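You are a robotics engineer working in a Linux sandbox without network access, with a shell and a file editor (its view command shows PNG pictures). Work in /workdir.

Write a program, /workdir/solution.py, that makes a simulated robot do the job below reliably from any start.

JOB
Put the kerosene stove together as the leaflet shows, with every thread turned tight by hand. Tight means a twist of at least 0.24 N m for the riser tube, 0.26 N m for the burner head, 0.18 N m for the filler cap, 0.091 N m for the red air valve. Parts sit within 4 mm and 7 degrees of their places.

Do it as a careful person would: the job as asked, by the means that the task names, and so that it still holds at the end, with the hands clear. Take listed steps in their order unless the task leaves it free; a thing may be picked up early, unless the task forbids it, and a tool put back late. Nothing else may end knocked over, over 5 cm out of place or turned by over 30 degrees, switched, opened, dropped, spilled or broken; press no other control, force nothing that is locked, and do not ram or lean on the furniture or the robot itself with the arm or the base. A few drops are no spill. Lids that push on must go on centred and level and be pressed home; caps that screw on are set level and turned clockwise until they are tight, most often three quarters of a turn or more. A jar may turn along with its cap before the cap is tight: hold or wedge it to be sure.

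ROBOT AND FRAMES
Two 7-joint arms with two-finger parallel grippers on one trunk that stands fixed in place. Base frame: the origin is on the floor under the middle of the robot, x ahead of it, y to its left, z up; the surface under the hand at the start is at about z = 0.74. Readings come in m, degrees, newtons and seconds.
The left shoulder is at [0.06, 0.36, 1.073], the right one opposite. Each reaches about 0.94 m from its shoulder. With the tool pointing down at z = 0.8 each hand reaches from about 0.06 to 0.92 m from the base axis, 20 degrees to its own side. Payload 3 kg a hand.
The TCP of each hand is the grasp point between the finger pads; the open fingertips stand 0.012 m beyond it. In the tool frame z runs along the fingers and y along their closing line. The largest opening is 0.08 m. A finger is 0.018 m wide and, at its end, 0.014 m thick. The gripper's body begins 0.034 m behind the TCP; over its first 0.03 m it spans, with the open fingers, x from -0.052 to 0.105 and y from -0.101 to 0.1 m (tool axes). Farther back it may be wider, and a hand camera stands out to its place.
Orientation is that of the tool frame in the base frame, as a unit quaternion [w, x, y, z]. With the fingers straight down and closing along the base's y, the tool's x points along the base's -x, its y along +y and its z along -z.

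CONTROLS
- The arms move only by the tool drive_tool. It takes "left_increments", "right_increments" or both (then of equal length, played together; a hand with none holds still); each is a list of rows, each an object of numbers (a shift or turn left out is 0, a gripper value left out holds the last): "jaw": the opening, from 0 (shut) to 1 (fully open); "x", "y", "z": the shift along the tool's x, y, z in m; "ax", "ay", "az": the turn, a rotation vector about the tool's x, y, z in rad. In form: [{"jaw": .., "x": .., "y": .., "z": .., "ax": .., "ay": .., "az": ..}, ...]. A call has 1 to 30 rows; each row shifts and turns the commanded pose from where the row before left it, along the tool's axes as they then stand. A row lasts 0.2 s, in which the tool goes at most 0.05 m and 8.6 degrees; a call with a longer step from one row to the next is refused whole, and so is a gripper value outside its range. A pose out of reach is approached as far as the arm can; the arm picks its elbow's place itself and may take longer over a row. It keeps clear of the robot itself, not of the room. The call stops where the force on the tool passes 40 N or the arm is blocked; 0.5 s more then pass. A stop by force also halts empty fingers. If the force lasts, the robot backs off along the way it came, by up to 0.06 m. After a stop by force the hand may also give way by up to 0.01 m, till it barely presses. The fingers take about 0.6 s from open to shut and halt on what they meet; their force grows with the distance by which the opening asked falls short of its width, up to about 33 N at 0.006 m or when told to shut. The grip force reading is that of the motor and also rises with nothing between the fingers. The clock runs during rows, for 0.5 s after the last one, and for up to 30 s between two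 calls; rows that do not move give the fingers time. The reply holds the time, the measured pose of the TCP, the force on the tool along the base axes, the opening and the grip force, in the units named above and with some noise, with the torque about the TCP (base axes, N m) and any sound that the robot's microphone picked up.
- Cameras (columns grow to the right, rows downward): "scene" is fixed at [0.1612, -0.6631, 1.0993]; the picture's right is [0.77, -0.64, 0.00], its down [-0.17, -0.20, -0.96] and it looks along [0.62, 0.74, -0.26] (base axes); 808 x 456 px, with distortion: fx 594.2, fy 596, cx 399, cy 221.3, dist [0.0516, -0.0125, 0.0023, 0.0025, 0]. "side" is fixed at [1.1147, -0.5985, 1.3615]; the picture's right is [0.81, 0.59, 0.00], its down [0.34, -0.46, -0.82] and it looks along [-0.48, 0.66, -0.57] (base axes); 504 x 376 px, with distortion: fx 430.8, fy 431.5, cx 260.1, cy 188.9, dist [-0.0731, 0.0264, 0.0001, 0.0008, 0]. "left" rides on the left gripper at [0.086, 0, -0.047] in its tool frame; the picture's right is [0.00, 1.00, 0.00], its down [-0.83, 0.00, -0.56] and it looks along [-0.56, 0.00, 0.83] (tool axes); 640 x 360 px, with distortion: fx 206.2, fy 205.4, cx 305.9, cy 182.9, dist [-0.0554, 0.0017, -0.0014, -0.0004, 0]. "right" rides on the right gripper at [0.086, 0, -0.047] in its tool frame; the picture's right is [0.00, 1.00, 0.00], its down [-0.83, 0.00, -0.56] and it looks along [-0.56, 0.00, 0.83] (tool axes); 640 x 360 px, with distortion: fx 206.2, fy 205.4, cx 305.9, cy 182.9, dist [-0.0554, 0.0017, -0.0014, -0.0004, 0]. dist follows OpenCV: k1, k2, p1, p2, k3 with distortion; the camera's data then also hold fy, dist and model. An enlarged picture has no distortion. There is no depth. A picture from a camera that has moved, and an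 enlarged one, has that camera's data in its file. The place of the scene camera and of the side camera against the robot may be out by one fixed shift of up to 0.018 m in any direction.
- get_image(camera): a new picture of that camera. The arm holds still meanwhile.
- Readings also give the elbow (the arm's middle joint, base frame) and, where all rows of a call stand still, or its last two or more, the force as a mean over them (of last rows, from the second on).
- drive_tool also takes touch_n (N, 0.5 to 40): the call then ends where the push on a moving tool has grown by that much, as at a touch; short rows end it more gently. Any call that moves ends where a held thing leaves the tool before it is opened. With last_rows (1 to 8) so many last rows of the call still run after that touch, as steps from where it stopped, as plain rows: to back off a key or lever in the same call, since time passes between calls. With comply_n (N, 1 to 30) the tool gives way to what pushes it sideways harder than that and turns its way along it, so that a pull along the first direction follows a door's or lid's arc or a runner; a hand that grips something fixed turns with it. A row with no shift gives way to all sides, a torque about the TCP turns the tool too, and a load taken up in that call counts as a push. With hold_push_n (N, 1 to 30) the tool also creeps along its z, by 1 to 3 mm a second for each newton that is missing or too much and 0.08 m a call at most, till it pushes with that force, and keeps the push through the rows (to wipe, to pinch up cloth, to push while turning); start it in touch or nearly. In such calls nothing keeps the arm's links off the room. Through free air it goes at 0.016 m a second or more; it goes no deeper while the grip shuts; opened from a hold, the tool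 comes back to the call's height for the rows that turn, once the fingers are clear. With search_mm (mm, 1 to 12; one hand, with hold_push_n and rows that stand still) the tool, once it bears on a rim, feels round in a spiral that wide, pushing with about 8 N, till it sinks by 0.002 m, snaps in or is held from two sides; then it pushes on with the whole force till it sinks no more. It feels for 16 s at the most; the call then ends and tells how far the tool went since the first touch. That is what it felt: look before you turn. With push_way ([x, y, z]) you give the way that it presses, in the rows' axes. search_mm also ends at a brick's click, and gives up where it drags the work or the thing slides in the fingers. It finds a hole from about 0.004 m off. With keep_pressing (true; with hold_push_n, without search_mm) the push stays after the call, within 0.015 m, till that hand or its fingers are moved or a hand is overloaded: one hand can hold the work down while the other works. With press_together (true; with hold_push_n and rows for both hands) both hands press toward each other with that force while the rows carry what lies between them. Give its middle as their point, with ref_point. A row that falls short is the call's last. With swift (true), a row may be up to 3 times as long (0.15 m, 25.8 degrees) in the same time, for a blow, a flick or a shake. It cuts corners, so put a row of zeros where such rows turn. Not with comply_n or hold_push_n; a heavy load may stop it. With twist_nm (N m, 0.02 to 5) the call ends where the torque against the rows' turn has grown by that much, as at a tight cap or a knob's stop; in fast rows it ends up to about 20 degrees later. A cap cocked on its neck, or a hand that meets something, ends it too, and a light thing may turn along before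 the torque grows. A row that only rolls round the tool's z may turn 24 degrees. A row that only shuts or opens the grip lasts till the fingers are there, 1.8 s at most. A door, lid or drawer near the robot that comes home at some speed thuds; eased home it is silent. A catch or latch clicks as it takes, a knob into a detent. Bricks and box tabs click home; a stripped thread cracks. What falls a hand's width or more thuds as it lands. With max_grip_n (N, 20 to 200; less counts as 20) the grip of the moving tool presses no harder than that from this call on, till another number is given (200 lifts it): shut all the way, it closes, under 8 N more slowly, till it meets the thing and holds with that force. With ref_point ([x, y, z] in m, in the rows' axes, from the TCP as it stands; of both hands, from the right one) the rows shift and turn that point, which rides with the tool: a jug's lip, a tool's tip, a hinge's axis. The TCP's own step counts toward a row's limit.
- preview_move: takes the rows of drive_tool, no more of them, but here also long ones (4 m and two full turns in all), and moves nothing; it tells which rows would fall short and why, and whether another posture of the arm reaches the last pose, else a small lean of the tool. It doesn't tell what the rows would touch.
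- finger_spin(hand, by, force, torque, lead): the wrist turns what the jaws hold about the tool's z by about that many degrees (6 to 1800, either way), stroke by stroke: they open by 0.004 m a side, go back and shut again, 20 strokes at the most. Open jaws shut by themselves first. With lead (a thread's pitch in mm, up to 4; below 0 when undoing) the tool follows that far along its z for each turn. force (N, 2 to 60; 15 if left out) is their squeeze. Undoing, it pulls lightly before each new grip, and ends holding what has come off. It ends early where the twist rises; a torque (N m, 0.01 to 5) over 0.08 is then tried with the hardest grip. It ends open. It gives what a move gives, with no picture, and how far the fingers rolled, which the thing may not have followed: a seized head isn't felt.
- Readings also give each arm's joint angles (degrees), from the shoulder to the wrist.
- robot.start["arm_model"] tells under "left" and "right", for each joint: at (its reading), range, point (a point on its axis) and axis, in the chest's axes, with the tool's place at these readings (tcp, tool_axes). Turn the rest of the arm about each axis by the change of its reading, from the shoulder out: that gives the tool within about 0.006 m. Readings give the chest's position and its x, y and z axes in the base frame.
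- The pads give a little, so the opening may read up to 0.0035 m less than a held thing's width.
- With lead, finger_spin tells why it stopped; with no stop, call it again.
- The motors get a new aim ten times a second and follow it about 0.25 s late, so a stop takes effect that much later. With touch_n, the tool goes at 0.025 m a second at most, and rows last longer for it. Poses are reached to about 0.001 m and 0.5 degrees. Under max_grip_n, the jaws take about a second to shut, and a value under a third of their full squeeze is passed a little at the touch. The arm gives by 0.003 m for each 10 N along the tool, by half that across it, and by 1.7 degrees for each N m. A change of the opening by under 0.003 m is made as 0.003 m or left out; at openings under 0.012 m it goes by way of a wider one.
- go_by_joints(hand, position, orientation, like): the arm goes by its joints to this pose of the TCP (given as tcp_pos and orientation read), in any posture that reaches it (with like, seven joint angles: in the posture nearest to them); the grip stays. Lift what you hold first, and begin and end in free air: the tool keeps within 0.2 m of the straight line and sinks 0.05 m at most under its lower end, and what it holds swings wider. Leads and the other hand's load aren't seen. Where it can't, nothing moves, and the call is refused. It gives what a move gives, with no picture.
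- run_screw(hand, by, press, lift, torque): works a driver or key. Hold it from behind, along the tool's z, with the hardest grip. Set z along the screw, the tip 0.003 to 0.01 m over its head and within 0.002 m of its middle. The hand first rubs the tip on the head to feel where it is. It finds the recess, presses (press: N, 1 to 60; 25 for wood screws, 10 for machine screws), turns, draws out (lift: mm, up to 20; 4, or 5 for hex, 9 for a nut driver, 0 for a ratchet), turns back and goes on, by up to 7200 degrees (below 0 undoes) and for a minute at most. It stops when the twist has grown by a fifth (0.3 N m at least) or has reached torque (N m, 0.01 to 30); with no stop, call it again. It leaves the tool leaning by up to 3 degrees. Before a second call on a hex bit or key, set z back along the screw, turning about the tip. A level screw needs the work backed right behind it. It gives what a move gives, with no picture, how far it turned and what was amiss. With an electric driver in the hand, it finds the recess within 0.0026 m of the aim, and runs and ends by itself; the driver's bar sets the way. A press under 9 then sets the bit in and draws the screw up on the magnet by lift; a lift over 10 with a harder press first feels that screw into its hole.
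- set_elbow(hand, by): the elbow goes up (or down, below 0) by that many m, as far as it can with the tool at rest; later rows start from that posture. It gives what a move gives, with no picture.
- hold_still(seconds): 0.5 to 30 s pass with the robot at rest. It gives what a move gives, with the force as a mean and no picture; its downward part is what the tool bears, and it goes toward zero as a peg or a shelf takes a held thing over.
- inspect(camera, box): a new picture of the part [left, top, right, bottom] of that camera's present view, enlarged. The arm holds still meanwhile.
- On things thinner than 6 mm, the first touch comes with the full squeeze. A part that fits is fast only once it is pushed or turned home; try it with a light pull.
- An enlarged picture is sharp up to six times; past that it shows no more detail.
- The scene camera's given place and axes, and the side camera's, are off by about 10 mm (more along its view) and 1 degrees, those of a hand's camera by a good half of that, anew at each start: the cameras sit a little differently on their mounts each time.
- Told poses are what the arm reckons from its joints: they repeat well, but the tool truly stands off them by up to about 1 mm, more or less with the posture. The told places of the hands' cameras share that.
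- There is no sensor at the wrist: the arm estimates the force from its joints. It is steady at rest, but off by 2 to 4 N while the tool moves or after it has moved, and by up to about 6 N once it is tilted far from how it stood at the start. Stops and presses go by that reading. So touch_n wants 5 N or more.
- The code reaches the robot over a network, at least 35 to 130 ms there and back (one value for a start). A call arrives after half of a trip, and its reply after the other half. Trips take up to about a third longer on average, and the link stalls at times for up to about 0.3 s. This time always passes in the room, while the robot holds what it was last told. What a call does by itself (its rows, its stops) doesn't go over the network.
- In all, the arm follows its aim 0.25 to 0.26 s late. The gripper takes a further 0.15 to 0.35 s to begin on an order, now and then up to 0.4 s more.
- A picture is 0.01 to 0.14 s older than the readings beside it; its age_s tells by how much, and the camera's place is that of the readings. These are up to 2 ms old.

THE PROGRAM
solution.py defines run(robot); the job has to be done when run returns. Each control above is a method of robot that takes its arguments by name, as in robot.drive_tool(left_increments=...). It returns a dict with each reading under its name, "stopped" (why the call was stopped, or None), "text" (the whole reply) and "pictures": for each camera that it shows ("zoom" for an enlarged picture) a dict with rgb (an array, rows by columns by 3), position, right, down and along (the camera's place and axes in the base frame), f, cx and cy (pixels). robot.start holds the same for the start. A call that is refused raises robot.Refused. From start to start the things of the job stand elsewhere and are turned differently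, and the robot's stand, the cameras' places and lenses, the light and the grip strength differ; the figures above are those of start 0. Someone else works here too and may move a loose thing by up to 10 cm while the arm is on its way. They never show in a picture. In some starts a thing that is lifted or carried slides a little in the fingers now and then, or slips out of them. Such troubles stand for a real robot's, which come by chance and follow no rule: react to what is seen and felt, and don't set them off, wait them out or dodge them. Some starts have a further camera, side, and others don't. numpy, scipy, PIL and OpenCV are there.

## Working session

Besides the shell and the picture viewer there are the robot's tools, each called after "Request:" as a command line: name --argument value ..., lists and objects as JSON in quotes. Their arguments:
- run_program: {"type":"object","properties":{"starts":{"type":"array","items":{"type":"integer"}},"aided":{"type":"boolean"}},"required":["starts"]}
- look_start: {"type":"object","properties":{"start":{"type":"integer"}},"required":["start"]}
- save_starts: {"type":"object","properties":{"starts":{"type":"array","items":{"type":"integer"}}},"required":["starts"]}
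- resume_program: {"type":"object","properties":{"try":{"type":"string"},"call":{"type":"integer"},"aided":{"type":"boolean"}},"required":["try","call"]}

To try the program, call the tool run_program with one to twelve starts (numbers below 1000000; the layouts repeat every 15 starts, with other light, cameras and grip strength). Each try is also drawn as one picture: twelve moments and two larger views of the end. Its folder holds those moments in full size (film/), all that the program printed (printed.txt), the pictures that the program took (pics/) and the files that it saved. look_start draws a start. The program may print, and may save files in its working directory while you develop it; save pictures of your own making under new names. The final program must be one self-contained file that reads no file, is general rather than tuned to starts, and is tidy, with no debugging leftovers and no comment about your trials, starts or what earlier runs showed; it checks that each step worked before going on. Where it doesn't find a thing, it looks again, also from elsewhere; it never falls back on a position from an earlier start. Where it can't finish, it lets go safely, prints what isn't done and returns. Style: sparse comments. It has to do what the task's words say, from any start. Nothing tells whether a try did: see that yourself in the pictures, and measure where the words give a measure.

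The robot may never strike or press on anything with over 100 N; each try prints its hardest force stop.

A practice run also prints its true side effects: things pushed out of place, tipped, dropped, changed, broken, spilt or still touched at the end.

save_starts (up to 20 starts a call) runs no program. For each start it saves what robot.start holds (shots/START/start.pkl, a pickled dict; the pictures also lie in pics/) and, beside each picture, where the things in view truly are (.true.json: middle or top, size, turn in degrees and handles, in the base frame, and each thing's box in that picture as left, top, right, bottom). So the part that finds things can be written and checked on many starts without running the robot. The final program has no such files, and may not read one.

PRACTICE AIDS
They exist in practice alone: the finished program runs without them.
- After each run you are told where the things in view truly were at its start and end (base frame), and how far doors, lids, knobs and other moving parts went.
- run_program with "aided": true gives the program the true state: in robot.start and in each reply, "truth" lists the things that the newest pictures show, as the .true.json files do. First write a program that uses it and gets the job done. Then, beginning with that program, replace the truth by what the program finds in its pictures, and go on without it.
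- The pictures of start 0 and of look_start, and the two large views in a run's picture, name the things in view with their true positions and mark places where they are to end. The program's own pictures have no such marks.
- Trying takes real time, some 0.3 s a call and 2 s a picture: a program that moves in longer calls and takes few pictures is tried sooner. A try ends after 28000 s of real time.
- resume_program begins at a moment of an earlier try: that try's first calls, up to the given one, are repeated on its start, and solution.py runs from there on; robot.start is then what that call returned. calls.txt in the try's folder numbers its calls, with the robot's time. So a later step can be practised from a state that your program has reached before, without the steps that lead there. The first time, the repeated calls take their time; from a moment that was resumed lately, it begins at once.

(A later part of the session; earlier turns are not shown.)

```bash
cd /workdir; ls; wc -l src/*.py; cat tools/build.sh tools/final.sh
```

```text
bak
dev
pics
runs
shots
solution.py
src
start0
tools
view
   284 src/a_geom.py
    97 src/b_models.py
   342 src/c_vision.py
    99 src/e_kin.py
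   150 src/f_arm.py
   248 src/g_world.py
   236 src/h_plan.py
   373 src/i_cell.py
   239 src/j_order.py
   280 src/k_job.py
  2348 total
#!/bin/bash
# build.sh [dev files...]
cd /workdir; cat src/*.py "$@" > solution.py; python3 -m py_compile solution.py && rm -rf __pycache__ && wc -l solution.py
#!/bin/bash
cd /workdir; cat src/*.py | grep -v '#D$' > solution.py; python3 -m py_compile solution.py && rm -rf __pycache__ && wc -l solution.py; grep -n "dbg\|probe" solution.py
```

```bash
cd /workdir; cat src/k_job.py
```

```text
# ---------------------------------------------------------------- the job

PROUD = 2.8 * MM  # a part that stands higher than this is put on anew


class Job(Workshop):
    def __init__(self, robot):
        super().__init__(robot)
        self.finished = set()

    def fetch(self, step):
        """Takes the part so that it can go straight to its seat."""
        part, world = step.part, self.world
        for _ in range(6):
            self.survey([part, world.tank])
            relief, seat = Relief(world.cloud(part)), self.seat(step)
            transfer = self.pick(part, relief, self.seat_site(step, relief))
            if transfer and norm(part.T[:3, 3] - seat[:3, 3]) < step.depth + 5 * MM and part.T[:3, 2] @ seat[:3, 2] > 0.95:
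                self.take(part, transfer)
                self.withdraw(seat[:3, 2] * 0.04)
                return transfer
            if transfer:
                self.pick_up(part, transfer)
                return transfer
            if self.pick(part, relief):
                self.relay(part)
            else:
                self.make_way(part)
        raise Mishap(f'the {part.name} cannot be brought to its seat')

    def find_tank(self, step, dragged=False):
        """Measures the tank from close by. `dragged`: it may have turned along with the step's part."""
        world, part, tank = self.world, step.part, self.world.tank
        points = apply(self.seat(step), [EZ * step.depth, EZ * 0])
        views = [self.picture(points, max(norm(part.model.corners[:, :2]).max(), 0.016) + 4 * MM), self.glance()]
        if norm(self.seat(step)[:3, 3] - points[1]) > 5 * MM:
            raise Mishap('the tank has moved')
        stove, others = world.stove(part), world.solids(*set(world.group(tank)) - {part})
        reach, slack = [4 * MM, 4 * MM, 0], [4 * MM, 4 * MM, 1 * MM, 0.004, 0.004, 0.05]
        T, edges = locate(views, stove, [levelled(tank.T)], reach, slack, others)
        if dragged:
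            swung = [turned(T, -EZ * a, points[1]) for a in np.arange(3, 46, 3) * DEG]
            other, other_edges = locate(views[1:], stove, swung, reach, slack, others)
            dbg('dragged?', round(other_edges, 2), round(refine(views[1:], stove, T, slack, others)[1], 2), rotvec(other[:3, :3] @ T[:3, :3].T)[2] / DEG)  #D
            if other_edges > refine(views[1:], stove, T, slack, others)[1] + 0.02:
                T, edges = refine(views, stove, other, slack, others)
        dbg('tank', round(edges, 2), (T - tank.T)[:3, 3] / MM, rotvec(T[:3, :3] @ tank.T[:3, :3].T) / DEG, T[:3, 3] / MM, view=(views[0], [(stove, T)], others))  #D
        if edges < 0.22:
            world.forget(tank)
            raise Mishap('the tank has moved')
        tank.T = T

    def hover(self, step, goal, near):
        self.reach(goal @ lift(step.depth + 0.03) @ inv(self.grip), near)

    def aim(self, step):
        """The tool's pose with the held part on its seat."""
        part, grip = step.part, self.grip
        self.measure_grip()
        if norm(apply(self.grip - grip, part.model.centre)) > 6 * MM or angle_between(self.grip[:3, 2], grip[:3, 2]) > 8 * DEG:
            site = self.seat_site(step, Relief(self.world.cloud(part)))
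            costs, q = site.rate(self.arm, [self.grasp._replace(G=inv(self.grip))])
            if np.isinf(costs.min()):
                raise Slip(f'the {part.name} has slid too far in the fingers')
            self.hover(step, site.poses[costs.argmin()], q[0, costs.argmin()])
            self.measure_grip()
        self.find_tank(step)
        seat = self.seat(step) @ lift(step.travel)
        R = rot(swing(part.T[:3, 2], seat[:3, 2])) @ part.T[:3, :3]
        if part is self.world.ring:
            R = R @ rot(EZ * wrap(heading(R.T @ seat[:3, 0]), 2 * np.pi / 3))
        return pose(seat[:3, 3], R) @ inv(self.grip)

    def insert(self, step, goal):
        """Puts the held part on its seat, or on the start of its thread. False if it doesn't go there."""
        arm, axis, foot = self.arm, (goal @ self.grip)[:3, 2], self.grip[:3, 3]
        way, half = (-axis @ goal[:3, :3]).tolist(), (step.depth - step.travel) / 2
        short = lambda: apply(arm.T - goal, foot) @ axis
        above = shifted(goal, axis * (2 * half + 3 * MM))
        self.move(above, 0.01, about=foot)
        arm.settle(above, 0.25 * MM, foot)
        dbg('above', apply(arm.T - above, foot) / MM, arm.read('ft_force'))  #D
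        if step.part is self.world.valve:  # a push would tip it out of the grip on its wings
            arm.move(shifted(goal, axis * MM), 0.5 * MM, touch_n=5, wait=2)
            dbg('inserted', round(short() / MM, 1), apply(arm.T - goal, foot) / MM, arm.read('ft_force'))  #D
            return self.loosened() or short() < 3.2 * MM
        arm.move(shifted(goal, -axis * 6 * MM), 1.2 * MM, touch_n=7)
        arm.drive(pause(3))
        dbg('inserted', round(short() / MM, 1), apply(arm.T - goal, foot) / MM, arm.read('ft_force'))  #D
        if short() > (5 if step.part is self.world.strainer else 2.5) * MM and not self.loosened():
            arm.drive(pause(2), hold_push_n=10, search_mm=3, push_way=way)
            dbg('searched', round(short() / MM, 1), apply(arm.T - goal, foot) / MM, arm.read('ft_force'), arm.readings['text'].split('clock')[0])  #D
        if 2 * MM < short() < half and not step.travel and step.part is not self.world.strainer:
            arm.drive(pause(6), hold_push_n=20, push_way=way)
            arm.drive(pause(2), hold_push_n=3, push_way=way)
            dbg('pressed', round(short() / MM, 1), arm.read('ft_force'))  #D
        return self.loosened() or -3.5 * MM < short() < half

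    def inspect_fit(self, step):
        """Measures the part on its seat. Returns its pose in the seat's frame, or None if it is not to be seen there."""
        part, seat = step.part, self.seat(step)
        part.base, part.local = self.world.tank, step.seat @ lift(step.travel / 2)
        view, others = self.portrait(part, 8 * MM), self.world.solids(part)
        guesses = [part.T @ spin(a) for a in (TURNS[:12] if part is self.world.valve else [0])]
        fit = lambda aside: locate([view], part.model, guesses, [aside, aside, 9 * MM],
                                   [0.5 * MM, 0.5 * MM, 5 * MM, 0.02, 0.02, 0.1], others, seat[:3, :3])
        T, edges = fit(0)
        if edges < 0.33:
            T, edges = max((T, edges + 0.03), fit(3 * MM), key=lambda f: f[1])
        local, colours = inv(seat) @ T, colour_fit(view, part.model, T, others)[1]
        dbg('fitted', part.name, round(edges, 2), round(colours, 2), local[:3, 3] / MM, round(angle_between(seat[:3, 2], T[:3, 2]) / DEG, 1), view=(view, [(part.model, T)], others))  #D
        part.local = step.seat @ lift(local[2, 3]) @ spin(heading(local[:3, 0]))
        return local if edges > 0.28 and colours > 0.2 else None

    def check_fit(self, step):
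        local = self.inspect_fit(step)
        if local is None or local[2, 3] > step.travel + PROUD:
            raise Mishap(f'the {step.part.name} is not to be seen down on its seat')
        return local

    def review(self, step):
        """Looks from a fresh side whether the part is on its seat."""
        part, world = step.part, self.world
        self.survey([world.tank])
        self.look_at(apply(self.seat(step), part.model.corners), part)
        self.find_tank(step)
        local = self.inspect_fit(step)
        if local is None:
            part.dropped = True
            world.forget(part)
        elif local[2, 3] > step.travel + PROUD:
            part.attach(None)

    def place(self, step):
        part = step.part
        transfer = self.fetch(step)
        self.hover(step, transfer.goal, transfer.place)
        for _ in range(3):
            goal = self.aim(step)
            axis = (goal @ self.grip)[:3, 2]
            if self.insert(step, goal):
                break
            self.withdraw(axis * (step.depth + 0.03 - (self.arm.T - goal)[:3, 3] @ axis))
        else:
            raise Mishap(f'the {part.name} does not go onto its seat')
        self.let_go(transfer.grasp.width, axis)
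        part.attach(self.world.tank)

    def plan_strokes(self, step):
        """The arm, grasp, posture and first pose for turning a part, and the angle of a stroke."""
        part, valve = step.part, step.part is self.world.valve
        site = Site([spun_like(self.seat(step), part.T) @ spin(a) for a in TURNS], Relief(self.world.cloud(part)))
        some = [g for g in grasps(part.model, part.grips) if g.kind == (0, 0, 0)][:10]
        for count in (12,) if valve else (12, 9, 6, 4, 2):
            options = []
            for arm in self.arms.values():
                for grasp, cost, q in zip(some, *site.rate(arm, some)):
                    jumps = np.where(np.abs(q - np.roll(q, 1, 0)).max(1) > 40 * DEG, np.inf, 0)
                    worst = np.max([cost] + [np.roll(cost, k + 1) + np.roll(jumps, k) for k in range(count)], 0)
                    k = worst[::12].argmin() * 12 if valve else worst.argmin()
                    options.append(Transfer(worst[k] + grasp.cost + 0.3 * (arm is not self.arm), arm, grasp, site.poses[k], pick=q[k]))
            if cheapest(options):
                return cheapest(options), count * 15 * DEG
        raise Mishap(f'there is no room to turn the {part.name}')

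    def twist(self, axis, angle, rate, **options):
        """Turns the hand clockwise about a point. Returns how far it went, and whether the twist stopped it."""
        arm, start = self.arm, self.arm.T
        about, count = apply(inv(start), axis), int(angle / rate) + 1
        step = turned(start, -EZ * angle / count, axis)
        stopped = arm.drive(rows_to(start, step, 0.01, np.pi, about) * count, **options)
        went = wrap(heading(start[:3, 0]) - heading(arm.T[:3, 0]) - angle / 2) + angle / 2
        dbg('twist', round(went / DEG), round((arm.T - start)[2, 3] / MM, 1), arm.read('ft_force'), arm.read('wrist_torque')[2], round(arm.opening / MM, 1), stopped and stopped[:70])  #D
        if stopped and 'torque' not in stopped:
            raise Mishap(f'the arm was stopped: {stopped}')
        return went, bool(stopped)

    def turn_home(self, step, axis, stroke):
        """One stroke with the part in the grip. True once the part stands against the full twist time after time."""
        arm, stalls, stopped = self.arm, 0, False
        while stalls < 3 and stroke > (0 if stopped else 10 * DEG):
            if stopped:
                arm.jaw(arm.opening + 4 * MM)
                arm.jaw(0)
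                went, stopped = self.twist(axis, 12 * DEG, 1.5 * DEG, twist_nm=step.twist)
                stalls = stalls + 1 if stopped and went < 5 * DEG else 0
            else:
                went, stopped = self.twist(axis, stroke, 6 * DEG, twist_nm=step.twist, hold_push_n=6)
            stroke -= max(went, DEG)
        if stalls == 3 and step.part is not self.world.valve:
            self.twist(axis, 10 * DEG, 1.5 * DEG, hold_push_n=6)  # as hard as the pads hold
        return stalls == 3

    def tighten(self, step):
        part, valve = step.part, step.part is self.world.valve
        plan, stroke = self.plan_strokes(step)
        arm, grasp = plan.arm, plan.grasp
        dbg('tighten', part.name, arm.side, round(plan.cost, 2), round(stroke / DEG), grasp.G[:3, 3] / MM)  #D
        self.use(arm)
        self.reach(shifted(plan.source @ grasp.G, EZ * 0.045), plan.pick)
        wide, yaw = ajar(0.028 if valve else grasp.width), heading(plan.source[:3, 0])
        stalled, at_seat = False, 0.0
        arm.jaw(wide)
        try:
            for k in range(int(8 * 2 * np.pi / stroke)):
                self.find_tank(step, dragged=stalled or at_seat > 0)
                local = self.check_fit(step)
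                at_seat += stroke * (local[2, 3] < 1.2 * MM)
                slipping = at_seat > 800 * DEG and not valve  # the pads slip before the twist stops the hand
                if (stalled or slipping) and local[2, 3] < 1.5 * MM:
                    return
                T = self.seat(step) @ local
                start = pose(T[:3, 3]) @ spin(yaw + valve * wrap(heading(T[:3, 0]) - yaw, np.pi))
                if k:
                    arm.settle(start @ grasp.G, 0.5 * MM)
                    arm.jaw(0)
                else:
                    self.close_on(part, grasp, start @ grasp.G)
                stalled = self.turn_home(step, T[:3, 3], stroke)
                arm.jaw(wide)
                back = (heading(start[:3, 0]) - heading((arm.T @ inv(grasp.G))[:3, 0]) + 0.2) % (2 * np.pi) - 0.2
                count = int(abs(back) / (20 * DEG)) + 1
                self.check(arm.drive([{'z': -4 * MM}] + [{'az': -back / count}] * count))
        finally:
            arm.jaw(wide)
            arm.move(shifted(arm.T, EZ * 0.05), 0.015)
        raise Mishap(f'the {part.name} does not come tight')

    def persist(self, task, *arguments, tries=6):
        """Does the task, and begins it anew after a mishap. False if it never works."""
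        bumped = False
        while tries > 0:
            try:
                if bumped:
                    self.survey([], 4)
                if self.held:
                    self.put_away()
                task(*arguments)
                return True
            except Mishap as mishap:
                print(f'Mishap: {mishap}.')
                dbg('MISHAP', mishap)  #D
                tries -= 0.25 if isinstance(mishap, Slip) else 1
                bumped = isinstance(mishap, Bump)
        return False

    def carry_out(self, step):
        part = step.part
        if part.fitted or part.T is None and part in self.unseen:
            self.review(step)
        if not part.fitted:
            self.place(step)
        if step.twist:
            self.tighten(step)
        else:
            self.check_fit(step)
        part.local = spun_like(step.seat, part.local)
        self.finished.add(part)

    def work(self):
        for arm in self.arms.values():
            self.persist(arm.calibrate, tries=3)
        self.persist(self.survey, self.world.things, 4, tries=2)
        self.persist(self.prepare)
        for step in self.steps.values():
            self.persist(self.return_block, tries=1)
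            if not self.persist(self.carry_out, step):
                break
        if not self.persist(self.return_block, tries=3):
            print('The block is not back in its place.')
        self.persist(self.park, tries=3)


def run(robot):
    job = Job(robot)
    job.work()
    undone = [part.name for part in job.steps if part not in job.finished]
    print('Not done: ' + ', '.join(undone) + '.' if undone else 'The stove is put together.')
```

```bash
cd /workdir; cat src/j_order.py src/i_cell.py
```

```text
# ---------------------------------------------------------------- making room

# seat: the part's pose on the tank; depth: how far it goes on or in; travel: how much of that a thread takes;
# twist: the torque that the thread has to stand: more than counts as tight, less than turns the tank along
Step = collections.namedtuple('Step', 'part seat depth travel twist', defaults=[0.0, 0.0])


def leaflet_steps(w):
    return [
        Step(w.strainer, NECK @ lift(-14 * MM), 14 * MM),
        Step(w.filler_cap, NECK @ lift(-11.2 * MM), 20 * MM, 4.6 * MM, 0.26),
        Step(w.valve, NECK @ lift(12.8 * MM), 8 * MM, 2.8 * MM, 0.2),
        Step(w.plunger, PUMP @ lift(-32 * MM), 32 * MM),
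        Step(w.riser, BOSS, 11 * MM, 4.9 * MM, 0.28),
        Step(w.cup, BOSS @ lift(26.2 * MM), 15 * MM),
        Step(w.burner, BOSS @ lift(29.1 * MM), 12 * MM, 3.8 * MM, 0.3),
        Step(w.inner_cap, BOSS @ lift(79.1 * MM), 10 * MM),
        Step(w.outer_cap, BOSS @ lift(73.1 * MM), 21 * MM),
        Step(w.guard, BOSS @ lift(62.1 * MM), 38 * MM),
        *(Step(leg, socket @ lift(-28 * MM), 28 * MM) for leg, socket in zip(w.legs, SOCKETS)),
        Step(w.ring, lift(201.5 * MM), 9 * MM),
    ]


def levelled(T):
    return pose([*T[:2, 3], TABLE]) @ spin(heading(T[:3, 0]))


class Workshop(Cell):
    """Brings parts within reach, and moves aside what is in the hand's way."""

    def __init__(self, robot):
        super().__init__(robot)
        self.steps = {step.part: step for step in leaflet_steps(self.world)}
        self.block_home = None
        self.fetched = collections.Counter()  # how often each part was to be fetched from behind the tank

    def seat(self, step):
        if self.world.tank.T is None:
            raise Mishap('the tank has moved')
        return self.world.tank.T @ step.seat

    def seat_site(self, step, relief):
        seat = self.seat(step) @ lift(step.travel)
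        return Site([seat @ spin(a) for a in TURNS[::8 if step.part is self.world.ring else 1]], relief, seat[:3, 2], lean=95 * DEG)

    def foreseen(self, part, *skip):
        """The relief as it will be when the part's turn comes."""
        earlier = list(itertools.takewhile(lambda t: t is not part, self.steps))
        stove = [apply(self.seat(self.steps[t]), t.model.cloud) for t in earlier]
        return Relief(np.concatenate([self.world.cloud(part, *earlier, *skip), *stove]))

    def pick(self, part, relief, goal=None, aside=np.zeros(3)):
        return cheapest(transfers(self.arms.values(), part, Site(spun(part, shifted(part.T, aside)), relief), goal))

    def shut_in(self, part, *ignored):
        """Whether the stove will keep the hands from the part, should either stand a little off its measured place."""
        relief = self.foreseen(part, *ignored)
        asides = [np.zeros(3)] if part.base else [bearing(a * DEG) * 0.012 for a in (0, 120, 240)]
        return not all(self.pick(part, relief, aside=aside) for aside in asides)

    def spots(self, thing, room, count=12):
        """Free places on the table, the handiest first."""
        world, radius = self.world, thing.model.radius
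        cloud = np.r_[world.cloud(thing), room[room[:, 2] < TABLE + 2 * radius + 0.03], self.block_way()]
        points = grid([0.2, 0.6, 0], 0.015) + [0.72, 0, TABLE]
        gap, tall_gap = (cKDTree(c[:, :2]).query(points[:, :2])[0] for c in (cloud, cloud[cloud[:, 2] > TABLE + 0.05]))
        inset = world.inset(points) - radius
        far = np.sort([np.maximum(norm(points[:, :2] - a.chain.shoulder[:2]) - 0.73, 0) for a in self.arms.values()], 0)
        cost = (3 * np.maximum(0.05 + radius - gap, 0) + 1.5 * np.maximum(0.14 - tall_gap, 0) + 3 * np.maximum(0.05 - inset, 0)
                + 3 * far[0] + 0.25 * np.minimum(far[1], 0.15) + 0.15 * norm(points - thing.middle))
        cost[(gap < radius + 0.012) | (inset < 0.015)] = np.inf
        for _ in range(count):
            if np.isfinite(cost.min()):
                yield points[cost.argmin()]
                cost[norm(points - points[cost.argmin()]) < 0.06] = np.inf

    def relay(self, part, room=np.zeros((0, 3))):
        """Puts the part elsewhere on the table, as well placed for its step as can be."""
        arms, now, later = self.arms.values(), Relief(self.world.cloud(part)), self.foreseen(part)
        source, seat = Site(spun(part, part.T), now), self.seat_site(self.steps[part], later)
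        options = []
        for spot, rest in itertools.product(self.spots(part, room), part.rests):
            tipping = part.model.tipping if rest[2, 2] > 0.99 else 45 * DEG
            if rest[2, 2] < min(part.T[2, 2], 0) - 0.3 or tipping < 5 * DEG:
                continue
            onward = np.array([t.cost for t in transfers(arms, part, Site(resting(part, rest, spot), later), seat)])
            alike = len(onward) if rest[2, 2] > 0.99 and not part.model.folds else 2
            onward = np.minimum(onward.reshape(-1, alike).min(1).repeat(alike), 12 - 2 * rest[2, 2])
            tilts = [t for t in np.array([0, 10, -10, 20, -20]) * DEG
                     if not t or abs(t) < tipping / 2 and abs(rest[2, 2] - part.T[2, 2]) > 0.2]
            goal = Site([T for t in tilts for T in resting(part, rest, spot, t)], now,
                        costs=np.concatenate([onward + 3 * abs(t) for t in tilts]))
            options.append(cheapest(transfers(arms, part, source, goal)))
            if sum(bool(o) and o.cost < 9 for o in options) >= 3:
                break
        transfer = cheapest(options)
        if not transfer:
            raise Mishap(f'there is no place to put the {part.name}')
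        self.pick_up(part, transfer)
        self.set_down(transfer.goal, transfer.place)

    def put_away(self):
        """Lays what the hand holds on the table."""
        part, grasp = self.held, self.grasp._replace(G=inv(self.grip))
        relief, spots = Relief(self.world.cloud(part)), list(self.spots(part, np.zeros((0, 3)), 6))
        for drop, tilt in itertools.product(np.array([0, 5, 15, 30]) * MM, np.array([0, 10, -10, 20, -20, 35, -35]) * DEG):
            rests = [r for r in part.rests if r[2, 2] < 0.99 or part.model.tipping > max(2 * abs(tilt), 5 * DEG)]
            poses = [T for spot in spots for rest in rests for T in resting(part, rest, spot + EZ * drop, tilt)]
            if poses:
                costs, q = Site(poses, relief, costs=np.array([1 - T[2, 2] for T in poses])).rate(self.arm, [grasp])
                if np.isfinite(costs.min()):
                    return self.set_down(poses[costs.argmin()], q[0, costs.argmin()])
        raise Mishap(f'there is no place to put the {part.name}')

    def make_way(self, part, room=np.zeros((0, 3)), depth=0):
        """Moves aside whatever keeps the hands from the part, and keeps it out of `room` too."""
        world = self.world
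        if self.pick(part, Relief(world.cloud(part))):
            return
        small = sorted((t for t in world.known(part) if t in self.steps and not t.base), key=lambda t: -norm(t.middle - part.middle))
        big = [world.block] + [world.tank] * (not world.riser.fitted)
        blockers = [t for t in big + small if t in world.known(part, part.base) and norm(t.middle - part.middle) < 0.45]
        pick = lambda ignored: self.pick(part, Relief(world.cloud(part, *world.group(*ignored))))
        transfer = depth < 2 and pick(blockers)
        if not transfer:
            world.forget(part)
            raise Mishap(f'the {part.name} cannot be reached')
        for thing in list(blockers):
            harder = pick([t for t in blockers if t is not thing])
            if harder:
                transfer = harder
                blockers.remove(thing)
        dbg('make way', part.name, [t.name for t in blockers])  #D
        room = np.r_[room, room_for(transfer)]
        for thing in reversed(blockers):
            if thing in big:
                self.shift(thing, room, part)
            else:
                self.make_way(thing, room, depth + 1)
                self.relay(thing, room)

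    def unfit(self, poses):
        """How far each of the tank's poses is from one in which it stands firm with its threads and sockets in reach."""
        points = np.array([T[:3, 3] for T in (BOSS, NECK, PUMP @ lift(0.03), *SOCKETS)])
        points = points @ poses[:, :3, :3].transpose(0, 2, 1) + poses[:, None, :3, 3]
        far = np.min([norm(points[..., :2] - a.chain.shoulder[:2]) for a in self.arms.values()], 0)
        beyond = far - [0.775, 0.775, 0.81, 0.85, 0.85, 0.85]
        return np.maximum(beyond.max(1), (0.012 - self.world.inset(points[:, 3:])).max(1))

    def block_way(self):
        """Points on the table that the block passes on its way home."""
        if self.block_home is None or self.world.block.T is None:
            return np.zeros((0, 3))
        foot = BLOCK.cloud[BLOCK.cloud[:, 2] < MM]
        return underside(np.concatenate([apply(T, foot) for T in between(self.world.block.T, self.block_home, 8)]))

    def shift(self, thing, room=np.zeros((0, 3)), spare=None, home=None):
        """Drags the tank or the block out of `room`, or home. Parts in its way are moved first, except the one to spare."""
        world, group, start = self.world, self.world.group(thing), levelled(thing.T)
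        around, reach, turns = (start, 0.3, (0, -15, 15, -35, 35)) if home is None else (home, 0.016, (0, -8, 8))
        goals = np.concatenate([shifted([around @ spin(a * DEG)] * len(shifts), shifts)
                                for shifts in [grid([0.7 * reach, reach, 0], min(reach, 0.015))] for a in turns])
        costs = norm((goals - around)[:, :3, 3]) + 0.06 * norm((goals - around)[:, :3, 0])
        if thing is world.tank:
            costs += 0.6 * np.abs(goals[:, 1, 3]) + 1.5 * np.maximum(0.15 - world.inset(goals[:, :3, 3]), 0)
            costs[self.unfit(goals) > -0.01] = np.inf
            room = np.r_[room, self.block_way()]
        else:
            costs += 4 * np.maximum(0.02 - np.min([world.inset(goals @ [x, 0, 0, 1]) for x in (-0.1, 0.1)], 0), 0)
        shape = Relief(np.concatenate([apply(start @ inv(thing.T) @ t.T, t.model.cloud) for t in group]))

        def hits(poses, points, berth):
            points = np.maximum(points, [-np.inf, -np.inf, TABLE + BERTHS[berth] + MM])
            return shape.gaps(start @ inv(poses), points, [berth])[0] < 0 if len(points) else np.zeros(len(poses), bool)

        loose = [t for t in world.known(spare) if t in self.steps and not t.base]
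        fixed, feet = underside(world.cloud(*group, *loose)), [underside(apply(t.T, t.model.cloud)) for t in loose]
        usable = np.flatnonzero(np.isfinite(costs))
        usable = usable[~hits(goals[usable], np.r_[room, fixed], 4 if home is None else 2)]
        options = []
        for k in usable[costs[usable].argsort()][:900:1 + len(usable) // 900]:
            way = between(start, goals[k], int(norm(apply(goals[k] - start, thing.model.corners)).max() / 0.01) + 1)
            if not hits(way[1:], fixed, 2).any():
                met = [t for t, foot in zip(loose, feet) if hits(way[1:], foot, 2).any() or hits(way[-1:], foot, 4).any()]
                options.append((costs[k] + 0.2 * len(met), k, way, met))
        for _, k, way, met in sorted(options, key=lambda o: o[:2])[:120:3]:
            relief = Relief(world.cloud(*group, *met))
            source = Site([thing.T], Relief(world.cloud(thing, *met)))
            transfer = cheapest(transfers(self.arms.values(), thing, source, Site(way[-1:], relief)))
            if transfer and relief.hand_gap(way @ transfer.grasp.G, transfer.grasp.width + 2 * MM).min() > -MM:
                break
        else:
            raise Mishap(f'the {thing.name} cannot be moved aside')
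        dbg('shift', thing.name, start[:2, 3] / MM, way[-1][:2, 3] / MM, round(heading((inv(start) @ way[-1])[:3, 0]) / DEG), [t.name for t in met])  #D
        swept = underside(np.concatenate([apply(T, thing.model.cloud) for T in way]))
        for part in met:
            self.make_way(part, np.r_[room, swept], 1)
            self.relay(part, np.r_[room, swept])
        if thing is world.block and self.block_home is None:
            self.block_home = start
        self.drag(thing, transfer)

    def return_block(self):
        block = self.world.block
        if self.block_home is not None:
            self.survey([block])
            astray = inv(self.block_home) @ block.T
            if norm(astray[:2, 3]) > 0.03 or abs(heading(astray[:3, 0])) > 15 * DEG:
                self.shift(block, home=self.block_home)

    def study_tank(self):
        tank = self.world.tank
        self.survey([tank])
        self.look_at(apply(tank.T, [T[:3, 3] for T in (NECK, PUMP, BOSS)]), tank)
        self.look_again(tank)
        T, edges = best_third(self.portrait(tank), TANK, tank.T, [2 * MM] * 3 + [0.02] * 3, self.world.solids(tank))
        dbg('study', round(edges, 2), round(heading((inv(tank.T) @ T)[:3, 0]) / DEG), T[:3, 3] / MM, round(np.arccos(T[2, 2]) / DEG, 1))  #D
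        tank.T = T

    def prepare(self):
        """While the tank is still bare: stands it within reach, and fetches the parts that the stove would shut in."""
        world = self.world
        self.study_tank()
        for _ in range(14):
            self.survey([world.tank])
            loose = [t for t in world.known() if t in self.steps]
            part = next((t for t in loose if self.fetched[t] < 3 and self.shut_in(t, world.block, *loose)), None)
            if self.unfit(world.tank.T[None])[0] > 0 or not world.tank.T[2, 2] > np.cos(2.5 * DEG):
                self.shift(world.tank)
            elif part:
                self.fetched[part] += 1
                self.make_way(part)
                self.relay(part)
                self.return_block()
            else:
                return


# ---------------------------------------------------------------- looking, taking and carrying

LOOKOUTS = [  # hand, place of the tool, yaw and pitch in degrees
    ('left', (0.70, 0.40, 1.09), 0, -10), ('left', (0.68, 0.13, 1.09), 0, -10),
    ('right', (0.68, -0.13, 1.09), 0, -10), ('right', (0.70, -0.40, 1.09), 0, -10),
    ('right', (0.80, -0.28, 1.06), 90, -10), ('right', (0.74, -0.06, 1.07), 180, -20), ('right', (0.58, -0.25, 1.0), 0, -10),
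    ('right', (0.72, -0.55, 1.04), 0, 0), ('right', (0.72, -0.05, 1.06), 60, 0),
    ('left', (0.80, 0.28, 1.06), -90, -10), ('left', (0.74, 0.06, 1.07), 180, -20), ('left', (0.58, 0.25, 1.0), 0, -10),
    ('left', (0.72, 0.58, 1.04), 0, 0), ('left', (0.72, 0.05, 1.06), -60, 0),
]


class Cell:
    """Both arms and the table. One arm works at a time, the other one waits beside the robot."""

    def __init__(self, robot):
        self.world = World()
        readings = dict(robot.start)
        self.arms = {side: Arm(robot, readings, side) for side in ('left', 'right')}
        self.out = set(self.arms.values())
        self.arm = self.arms['left']
        self.unseen = set()  # things that were looked for from everywhere in vain
< truncated lines 264-352 >
...         world.forget(thing)
        self.find_legs()
        tried = []
        while world.doubtful() and len(tried) < 25:
            blob = next((b for b in world.blobs(view) if all(norm(b.mean(0) - p) > 6 * MM for p in tried)), None)
            if blob is None:
                break
            tried.append(blob.mean(0))
            thing = world.learn(self.picture(blob, 0.015 + 0.15 * norm(np.ptp(blob, axis=0))), blob)
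            dbg('blob', blob.mean(0)[:2] / MM, len(blob), thing and (thing.name, round(thing.certainty, 2), thing.middle / MM, round(np.arccos(thing.T[2, 2]) / DEG)))  #D
        return view

    def find_legs(self):
        """Looks for missing legs in their holes in the block."""
        world = self.world
        for leg, slot in zip(world.legs, SLOTS):
            if leg.local is None and world.block.T is not None and self.arm.sees(world.block.middle):
                leg.base, leg.local = world.block, slot
                if not self.measure(leg, self.portrait(leg, 0.02), 0.35):
                    world.forget(leg)

    def tour(self, lookouts):
        """Takes a hand to one lookout after another, as long as it is asked to."""
        for side, place, yaw, pitch in lookouts:
            arm = self.arms[side]
            q, ok = arm.chain.solve([pose(place, aimed(yaw * DEG, pitch * DEG))])
            if ok[0] and (arm is self.arm or not self.held):
                self.use(arm)
                self.travel(q[0])
                if not self.held and arm.opening < 0.07:
                    arm.jaw(FULL_OPENING)
                yield self.glance()

    def nearest_lookouts(self):
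        return sorted(LOOKOUTS, key=lambda lookout: lookout[0] != self.arm.side)

    def survey(self, wanted, at_least=0):
        """Looks at the table from one place after another until all is found. Only the wanted things have to be."""
        found = lambda: all(t.T is not None for t in wanted) and self.unseen.issuperset(self.world.missing())
        if not at_least and found():
            return
        for k, _ in enumerate(self.tour(LOOKOUTS if at_least else self.nearest_lookouts()), 1):
            if k >= at_least and found():
                return
        for thing in self.world.missing():
            if thing not in (*self.unseen, *self.world.things[:3]) and not self.held:
                self.hunt(thing)
        self.unseen = set(self.world.missing())
        for thing in wanted:
            if thing.T is None:
                raise Mishap(f'the {thing.name} is not to be seen')

    def hunt(self, part):
        """Looks for a part that may lean or lie on something: by the stove, by the block and at what is unexplained."""
        world, part.dropped = self.world, True
        for whole in self.tour(self.nearest_lookouts()):
            places = [np.concatenate([apply(t.T, t.model.corners) for t in world.group(big)])
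                      for big in (world.tank, world.block) if big.T is not None]
            places += [b for b in world.blobs(whole) if any(norm(b.mean(0) - a.chain.shoulder) < 1 for a in self.arms.values())][:3]
            for points in places:
                if part.T is None and self.arm.sees(points.mean(0)):
                    view = self.picture(points, 0.01 + 0.6 * part.model.radius)
                    T, edges = world.explore(view, part, tumbled(view, part.model, points[:, 2].max()), view.size / 2)
                    if edges > 0.33:
                        part.T = T
                        with contextlib.suppress(Mishap):
                            self.look_at(apply(T, part.model.corners), part)
                        if not self.measure(part, self.portrait(part, 0.015), 0.33):
                            world.forget(part)
                        break
            if part.T is not None:
                return

    def look_at(self, points, *skip):
        """Takes an empty hand to where its camera has a clear view of the points."""
        relief, others = Relief(self.world.cloud()), self.world.solids(*skip)
        tools = np.array([pose(points.mean(0) + EZ * height, aimed(a)) for height in (0.09, 0.14, 0.21) for a in TURNS])
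        costs = [3 * hidden(points, apply(T, MOUNT[:3, 3]), others).mean() + 5 * T[2, 3] for T in tools]
        costs += np.where(relief.hand_gap(tools, FULL_OPENING, 3) > 0, 0, np.inf) + 0.5 * (tools[:, :3, 0] @ self.arm.T[:3, 0] > 0.7)
        options = []
        for arm in self.arms.values():
            q, ok = arm.chain.solve(tools)
            total = np.where(ok & (relief.forearm_gap(arm.chain.forearm(q)) > 0), costs + arm.chain.strain(q), np.inf)
            options.append(Transfer(total.min() + 0.3 * (arm is not self.arm), arm, pick=q[total.argmin()]))
        best = cheapest(options)
        if not best:
            raise Mishap('there is no place to look from')
        self.use(best.arm)
        self.travel(best.pick)
        self.arm.jaw(FULL_OPENING)

    def measure(self, thing, view, least=0.22):
        """Fits a thing that stands by itself to a close picture. False if it is not there."""
        others, model = self.world.solids(thing), thing.model
        tilt = 0.02 if thing in (self.world.tank, *self.world.legs) else 0.004 if thing.upright else 0.015
        guesses = [turned(thing.T, EZ * a * DEG, thing.middle) for a in ((0, -3, 3) if model.folds or not thing.upright else (0,))]
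        guesses = leaning(thing.T) if thing.base is self.world.block else thing.rolled(guesses)
        T, edges = locate([view], model, guesses, [7 * MM, 7 * MM, 0], [6 * MM, 6 * MM, 1 * MM, tilt, tilt, 0.1], others)
        if thing.dropped and not thing.base:
            askew = self.world.explore(view, thing, [thing.T], [0.012 / view.pixel_size(thing.middle)] * 2)
            T, edges = askew if askew[1] > edges + 0.05 else (T, edges)
        colours = colour_fit(view, model, T, others)[1]
        dbg('measure', thing.name, round(edges, 2), round(colours, 2), (apply(T, model.centre) - thing.middle) / MM, T[:3, 3] / MM, view=(view, [(model, T)], others))  #D
        if edges < least or colours < 0.3:
            return False
        thing.T = spun_like(T, thing.T) if not model.folds or model is VALVE and abs(T[2, 2]) < 0.5 else T
        thing.certainty = max(thing.certainty, edges + 0.5 * colours + 0.6)
        return True

    def look_again(self, thing):
        if not self.measure(thing, self.portrait(thing, 10 * MM)):
            self.world.forget(thing.base or thing)
            self.world.forget(thing)
            raise Mishap(f'the {thing.name} is not where it should be')

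    def take(self, thing, transfer):
        """Looks at the thing from close by and grips it."""
        arm, grasp, world = transfer.arm, transfer.grasp, self.world
        dbg('take', thing.name, arm.side, round(transfer.cost, 2), 'pitch', round(grasp.pitch / DEG), grasp.G[:3, 3] / MM, 'lean', round(np.arccos(-(transfer.source @ grasp.G)[2, 2]) / DEG), round(np.arccos(-(transfer.goal @ grasp.G)[2, 2]) / DEG), 'goal', transfer.goal[:3, 3] / MM, round(np.arccos(transfer.goal[2, 2]) / DEG))  #D
        self.use(arm)
        self.unseen.discard(thing)
        thing.T = transfer.source
        goal = thing.T @ grasp.G
        self.reach(shifted(goal, backing(goal) * STAND_OFF), transfer.pick)
        arm.jaw(ajar(grasp.width))
        before = {t: t.middle for t in world.known()}
        self.glance()
        if any(t.T is None or norm(t.middle - p) > 0.012 for t, p in before.items()):
            raise Mishap('something on the table has moved')
        self.look_again(thing)
        goal = thing.T @ grasp.G
        thing.failures[arm.side, grasp.kind] += 1
        self.close_on(thing, grasp, shifted(goal, EZ * max(-over_table(goal, arm.opening), 0)))
        thing.failures[arm.side, grasp.kind] -= 1
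        thing.attach(None)
        self.held, self.grasp, self.width = thing, grasp, arm.opening
        self.grip = inv(arm.T) @ thing.T
        self.grip = shifted(self.grip, -EY * (self.grip @ grasp.G @ lift(PAD_MIDDLE))[1, 3])

    def close_on(self, thing, grasp, goal):
        arm, near = self.arm, shifted(goal, backing(goal) * 0.028)
        self.move(near, 0.02)
        arm.settle(near, 0.8 * MM)
        arm.move(goal, 4 * MM, touch_n=7)
        dbg('at grasp', (arm.T - goal)[:3, 3] / MM, arm.read('ft_force'))  #D
        if norm((arm.T - goal)[:3, 3]) > 3 * MM:
            arm.move(shifted(goal, backing(goal) * STAND_OFF))
            raise Mishap(f'the fingers met something beside the {thing.name}')
        arm.settle(goal, 0.6 * MM)
        if thing.model is VALVE and over_table(goal, arm.opening) < 4 * MM:
            self.feel_table()
        arm.jaw(0)
        dbg('gripped', round(arm.opening / MM, 1), round(grasp.width / MM, 1), arm.read('grip_force'), arm.read('ft_force'))  #D
        if not -4 * MM < arm.opening - grasp.width < 2.5 * MM:
            self.let_go(grasp.width)
            raise Mishap(f'the grip on the {thing.name} failed')

    def feel_table(self):
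        """Brings the fingertips down to just over the table."""
        arm = self.arm
        arm.move(shifted(arm.T, -EZ * (over_table(arm.T, arm.opening) + 4.5 * MM)), 0.5 * MM, touch_n=5)
        arm.drive(pause(2))
        dbg('table', round(over_table(arm.T, arm.opening) / MM + 1, 1), arm.read('ft_force'))  #D

    def withdraw(self, way):
        """Draws the held thing away from where it stood; lets go of it if it is caught there."""
        arm = self.arm
        self.move(shifted(arm.T, unit(way) * 2 * MM))
        stopped = arm.move(shifted(arm.T, way), 5 * MM, touch_n=11)
        self.check(None)
        if stopped and 'force' in stopped:
            thing = self.held
            arm.move(shifted(arm.T, -way), 2 * MM, touch_n=11)
            self.let_go(self.grasp.width)
            self.world.forget(thing)
            raise Mishap(f'the {thing.name} is caught')

    def pick_up(self, thing, transfer):
        """Takes a part and lifts it the freest way."""
        self.take(thing, transfer)
        ways = [EZ] + [unit(EZ + bearing(a) * out) for out in (0.5, 1) for a in TURNS[::3]] * thing.dropped
        tree, points = cKDTree(self.world.cloud(thing)), apply(thing.T, thing.model.cloud)
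        room = lambda way: sum(min(tree.query(points + way * d)[0].min(), 8 * MM) for d in (0.01, 0.02, 0.03, 0.04))
        self.withdraw(0.04 * max(ways, key=room))

    def let_go(self, width, way=None):
        arm = self.arm
        if self.held:
            self.held.T, self.held = arm.T @ self.grip, None
        arm.jaw(min(width + 4 * MM, FULL_OPENING))
        arm.jaw(ajar(width))
        arm.move(shifted(arm.T, (backing(arm.T) if way is None else way) * STAND_OFF), 0.015)

    def measure_grip(self):
        """Fits the held thing to a picture: it may have slid in the fingers."""
        thing, model = self.held, self.held.model
        thing.T = self.arm.T @ self.grip
        views = [self.portrait(thing, 8 * MM)]
        if model is LEG:
            views.append(self.picture(apply(thing.T, [0 * EZ, 0.02 * EZ]), 0.015))
        others, tool = self.world.solids(thing), views[0].tool
        slack, pads = [2 * MM, 0.5 * MM, 2 * MM, 0.01, 0.03, 0.01], apply(tool, EZ * PAD_MIDDLE)
        if model is VALVE:  # too small to tell its distance by its size
            T, edges = locate(views, model, thing.rolled([thing.T]), [3 * MM, 0, 0], [*slack[:2], 0.06 * MM, *slack[3:]], others, tool[:3, :3])
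        else:
            T, edges = locate(views, model, [thing.T], [2 * MM, 0, 2 * MM], slack, others, tool[:3, :3])
        swung = [turned(thing.T, tool[:3, 1] * a, pads) for a in np.arange(-8, 9) * min(4 * DEG, 2.5 * MM / model.radius)]
        far, far_edges = locate(views, model, thing.rolled(swung), [9 * MM, 0, 9 * MM], slack, others, tool[:3, :3])
        near_edges = edges  #D
        if far_edges > edges + 0.06:
            T, edges = far, far_edges
        if edges < 0.3:
            view = self.picture([pads], norm(apply(thing.T, model.corners) - pads).max())
            swung = [turned(thing.T, tool[:3, 1] * a, pads) for a in np.arange(-120, 121, 3) * DEG]
            far, far_edges = explore(view, model, swung, [0.012 / view.pixel_size(pads)] * 2, others)
            dbg('swung?', round(edges, 2), round(far_edges, 2), view=(view, [(model, far)], others))  #D
            T, edges = (far, far_edges) if far_edges > max(edges + 0.1, 0.35) else (T, edges)
        T = spun_like(T, thing.T) if model is VALVE else T
        grip = inv(tool) @ T
        dbg('in hand', thing.name, round(near_edges, 2), round(far_edges, 2), (grip - self.grip)[:3, 3] / MM, rotvec(grip[:3, :3] @ self.grip[:3, :3].T) / DEG, view=(views[0], [(model, T)], others))  #D
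        if edges < 0.2:
            raise Mishap(f'the {thing.name} is not to be made out in the hand')
        thing.T, self.grip = T, grip

    def set_down(self, goal, near):
        """Carries the held thing to a pose on the table and leaves it there."""
        arm, thing = self.arm, self.held
        self.reach(shifted(goal @ inv(self.grip), EZ * 0.03), near)
        with contextlib.suppress(Mishap):
            self.measure_grip()
        self.check(None)
        goal = goal @ inv(self.grip)
        lowest = min(apply(goal @ self.grip, thing.model.cloud)[:, 2].min() - TABLE, over_table(goal, ajar(self.width)))
        self.move(shifted(goal, EZ * (5 * MM - lowest)), 0.01)
        arm.move(shifted(goal, EZ * (-1.5 * MM - lowest)), 1.5 * MM, touch_n=5)
        dbg('set down', round((arm.T - goal)[2, 3] / MM + lowest / MM, 1), arm.read('ft_force'))  #D
        self.let_go(self.grasp.width)
        rest = min(thing.rests, key=lambda T: abs(np.arccos(T[2, 2]) - np.arccos(thing.T[2, 2])))
        up = unit(thing.T[2, :3] * [1, 1, 0] if abs(rest[2, 2]) < 0.99 else EX) * norm(rest[2, :2]) + EZ * rest[2, 2]
        T = turned(thing.T, swing(thing.T[:3, :3] @ up, EZ), thing.T[:3, 3])
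        thing.T = pose([*T[:2, 3], TABLE + rest[2, 3]], T[:3, :3])
        self.look_again(thing)

    def drag(self, thing, transfer):
        """Moves the tank or the block just over the table's top."""
        arm, clearance = transfer.arm, (3 if thing is self.world.tank else 1) * MM
        self.take(thing, transfer)
        sunk = TABLE - apply(thing.T, thing.model.cloud)[:, 2].min()
        try:
            for up in [shifted(arm.T, EZ * (clearance + sunk))] * 3:
                self.move(up, 2 * MM, wait=2)
            dbg('lifted', sunk / MM, (arm.T - up)[2, 3] / MM, arm.read('ft_force'))  #D
            goal = transfer.goal @ inv(self.grip)
            self.move(shifted(goal, EZ * clearance), 5 * MM, turn=2 * DEG, touch_n=18)
            dbg('dragged', (arm.T - goal)[:3, 3] / MM, arm.read('ft_force'))  #D
        finally:
            if self.held:
                arm.move(shifted(arm.T, -EZ * (clearance + 3 * MM)), 1.5 * MM, touch_n=12)
                self.let_go(transfer.grasp.width)
        thing.T = levelled(thing.T)
        self.look_again(thing)
```

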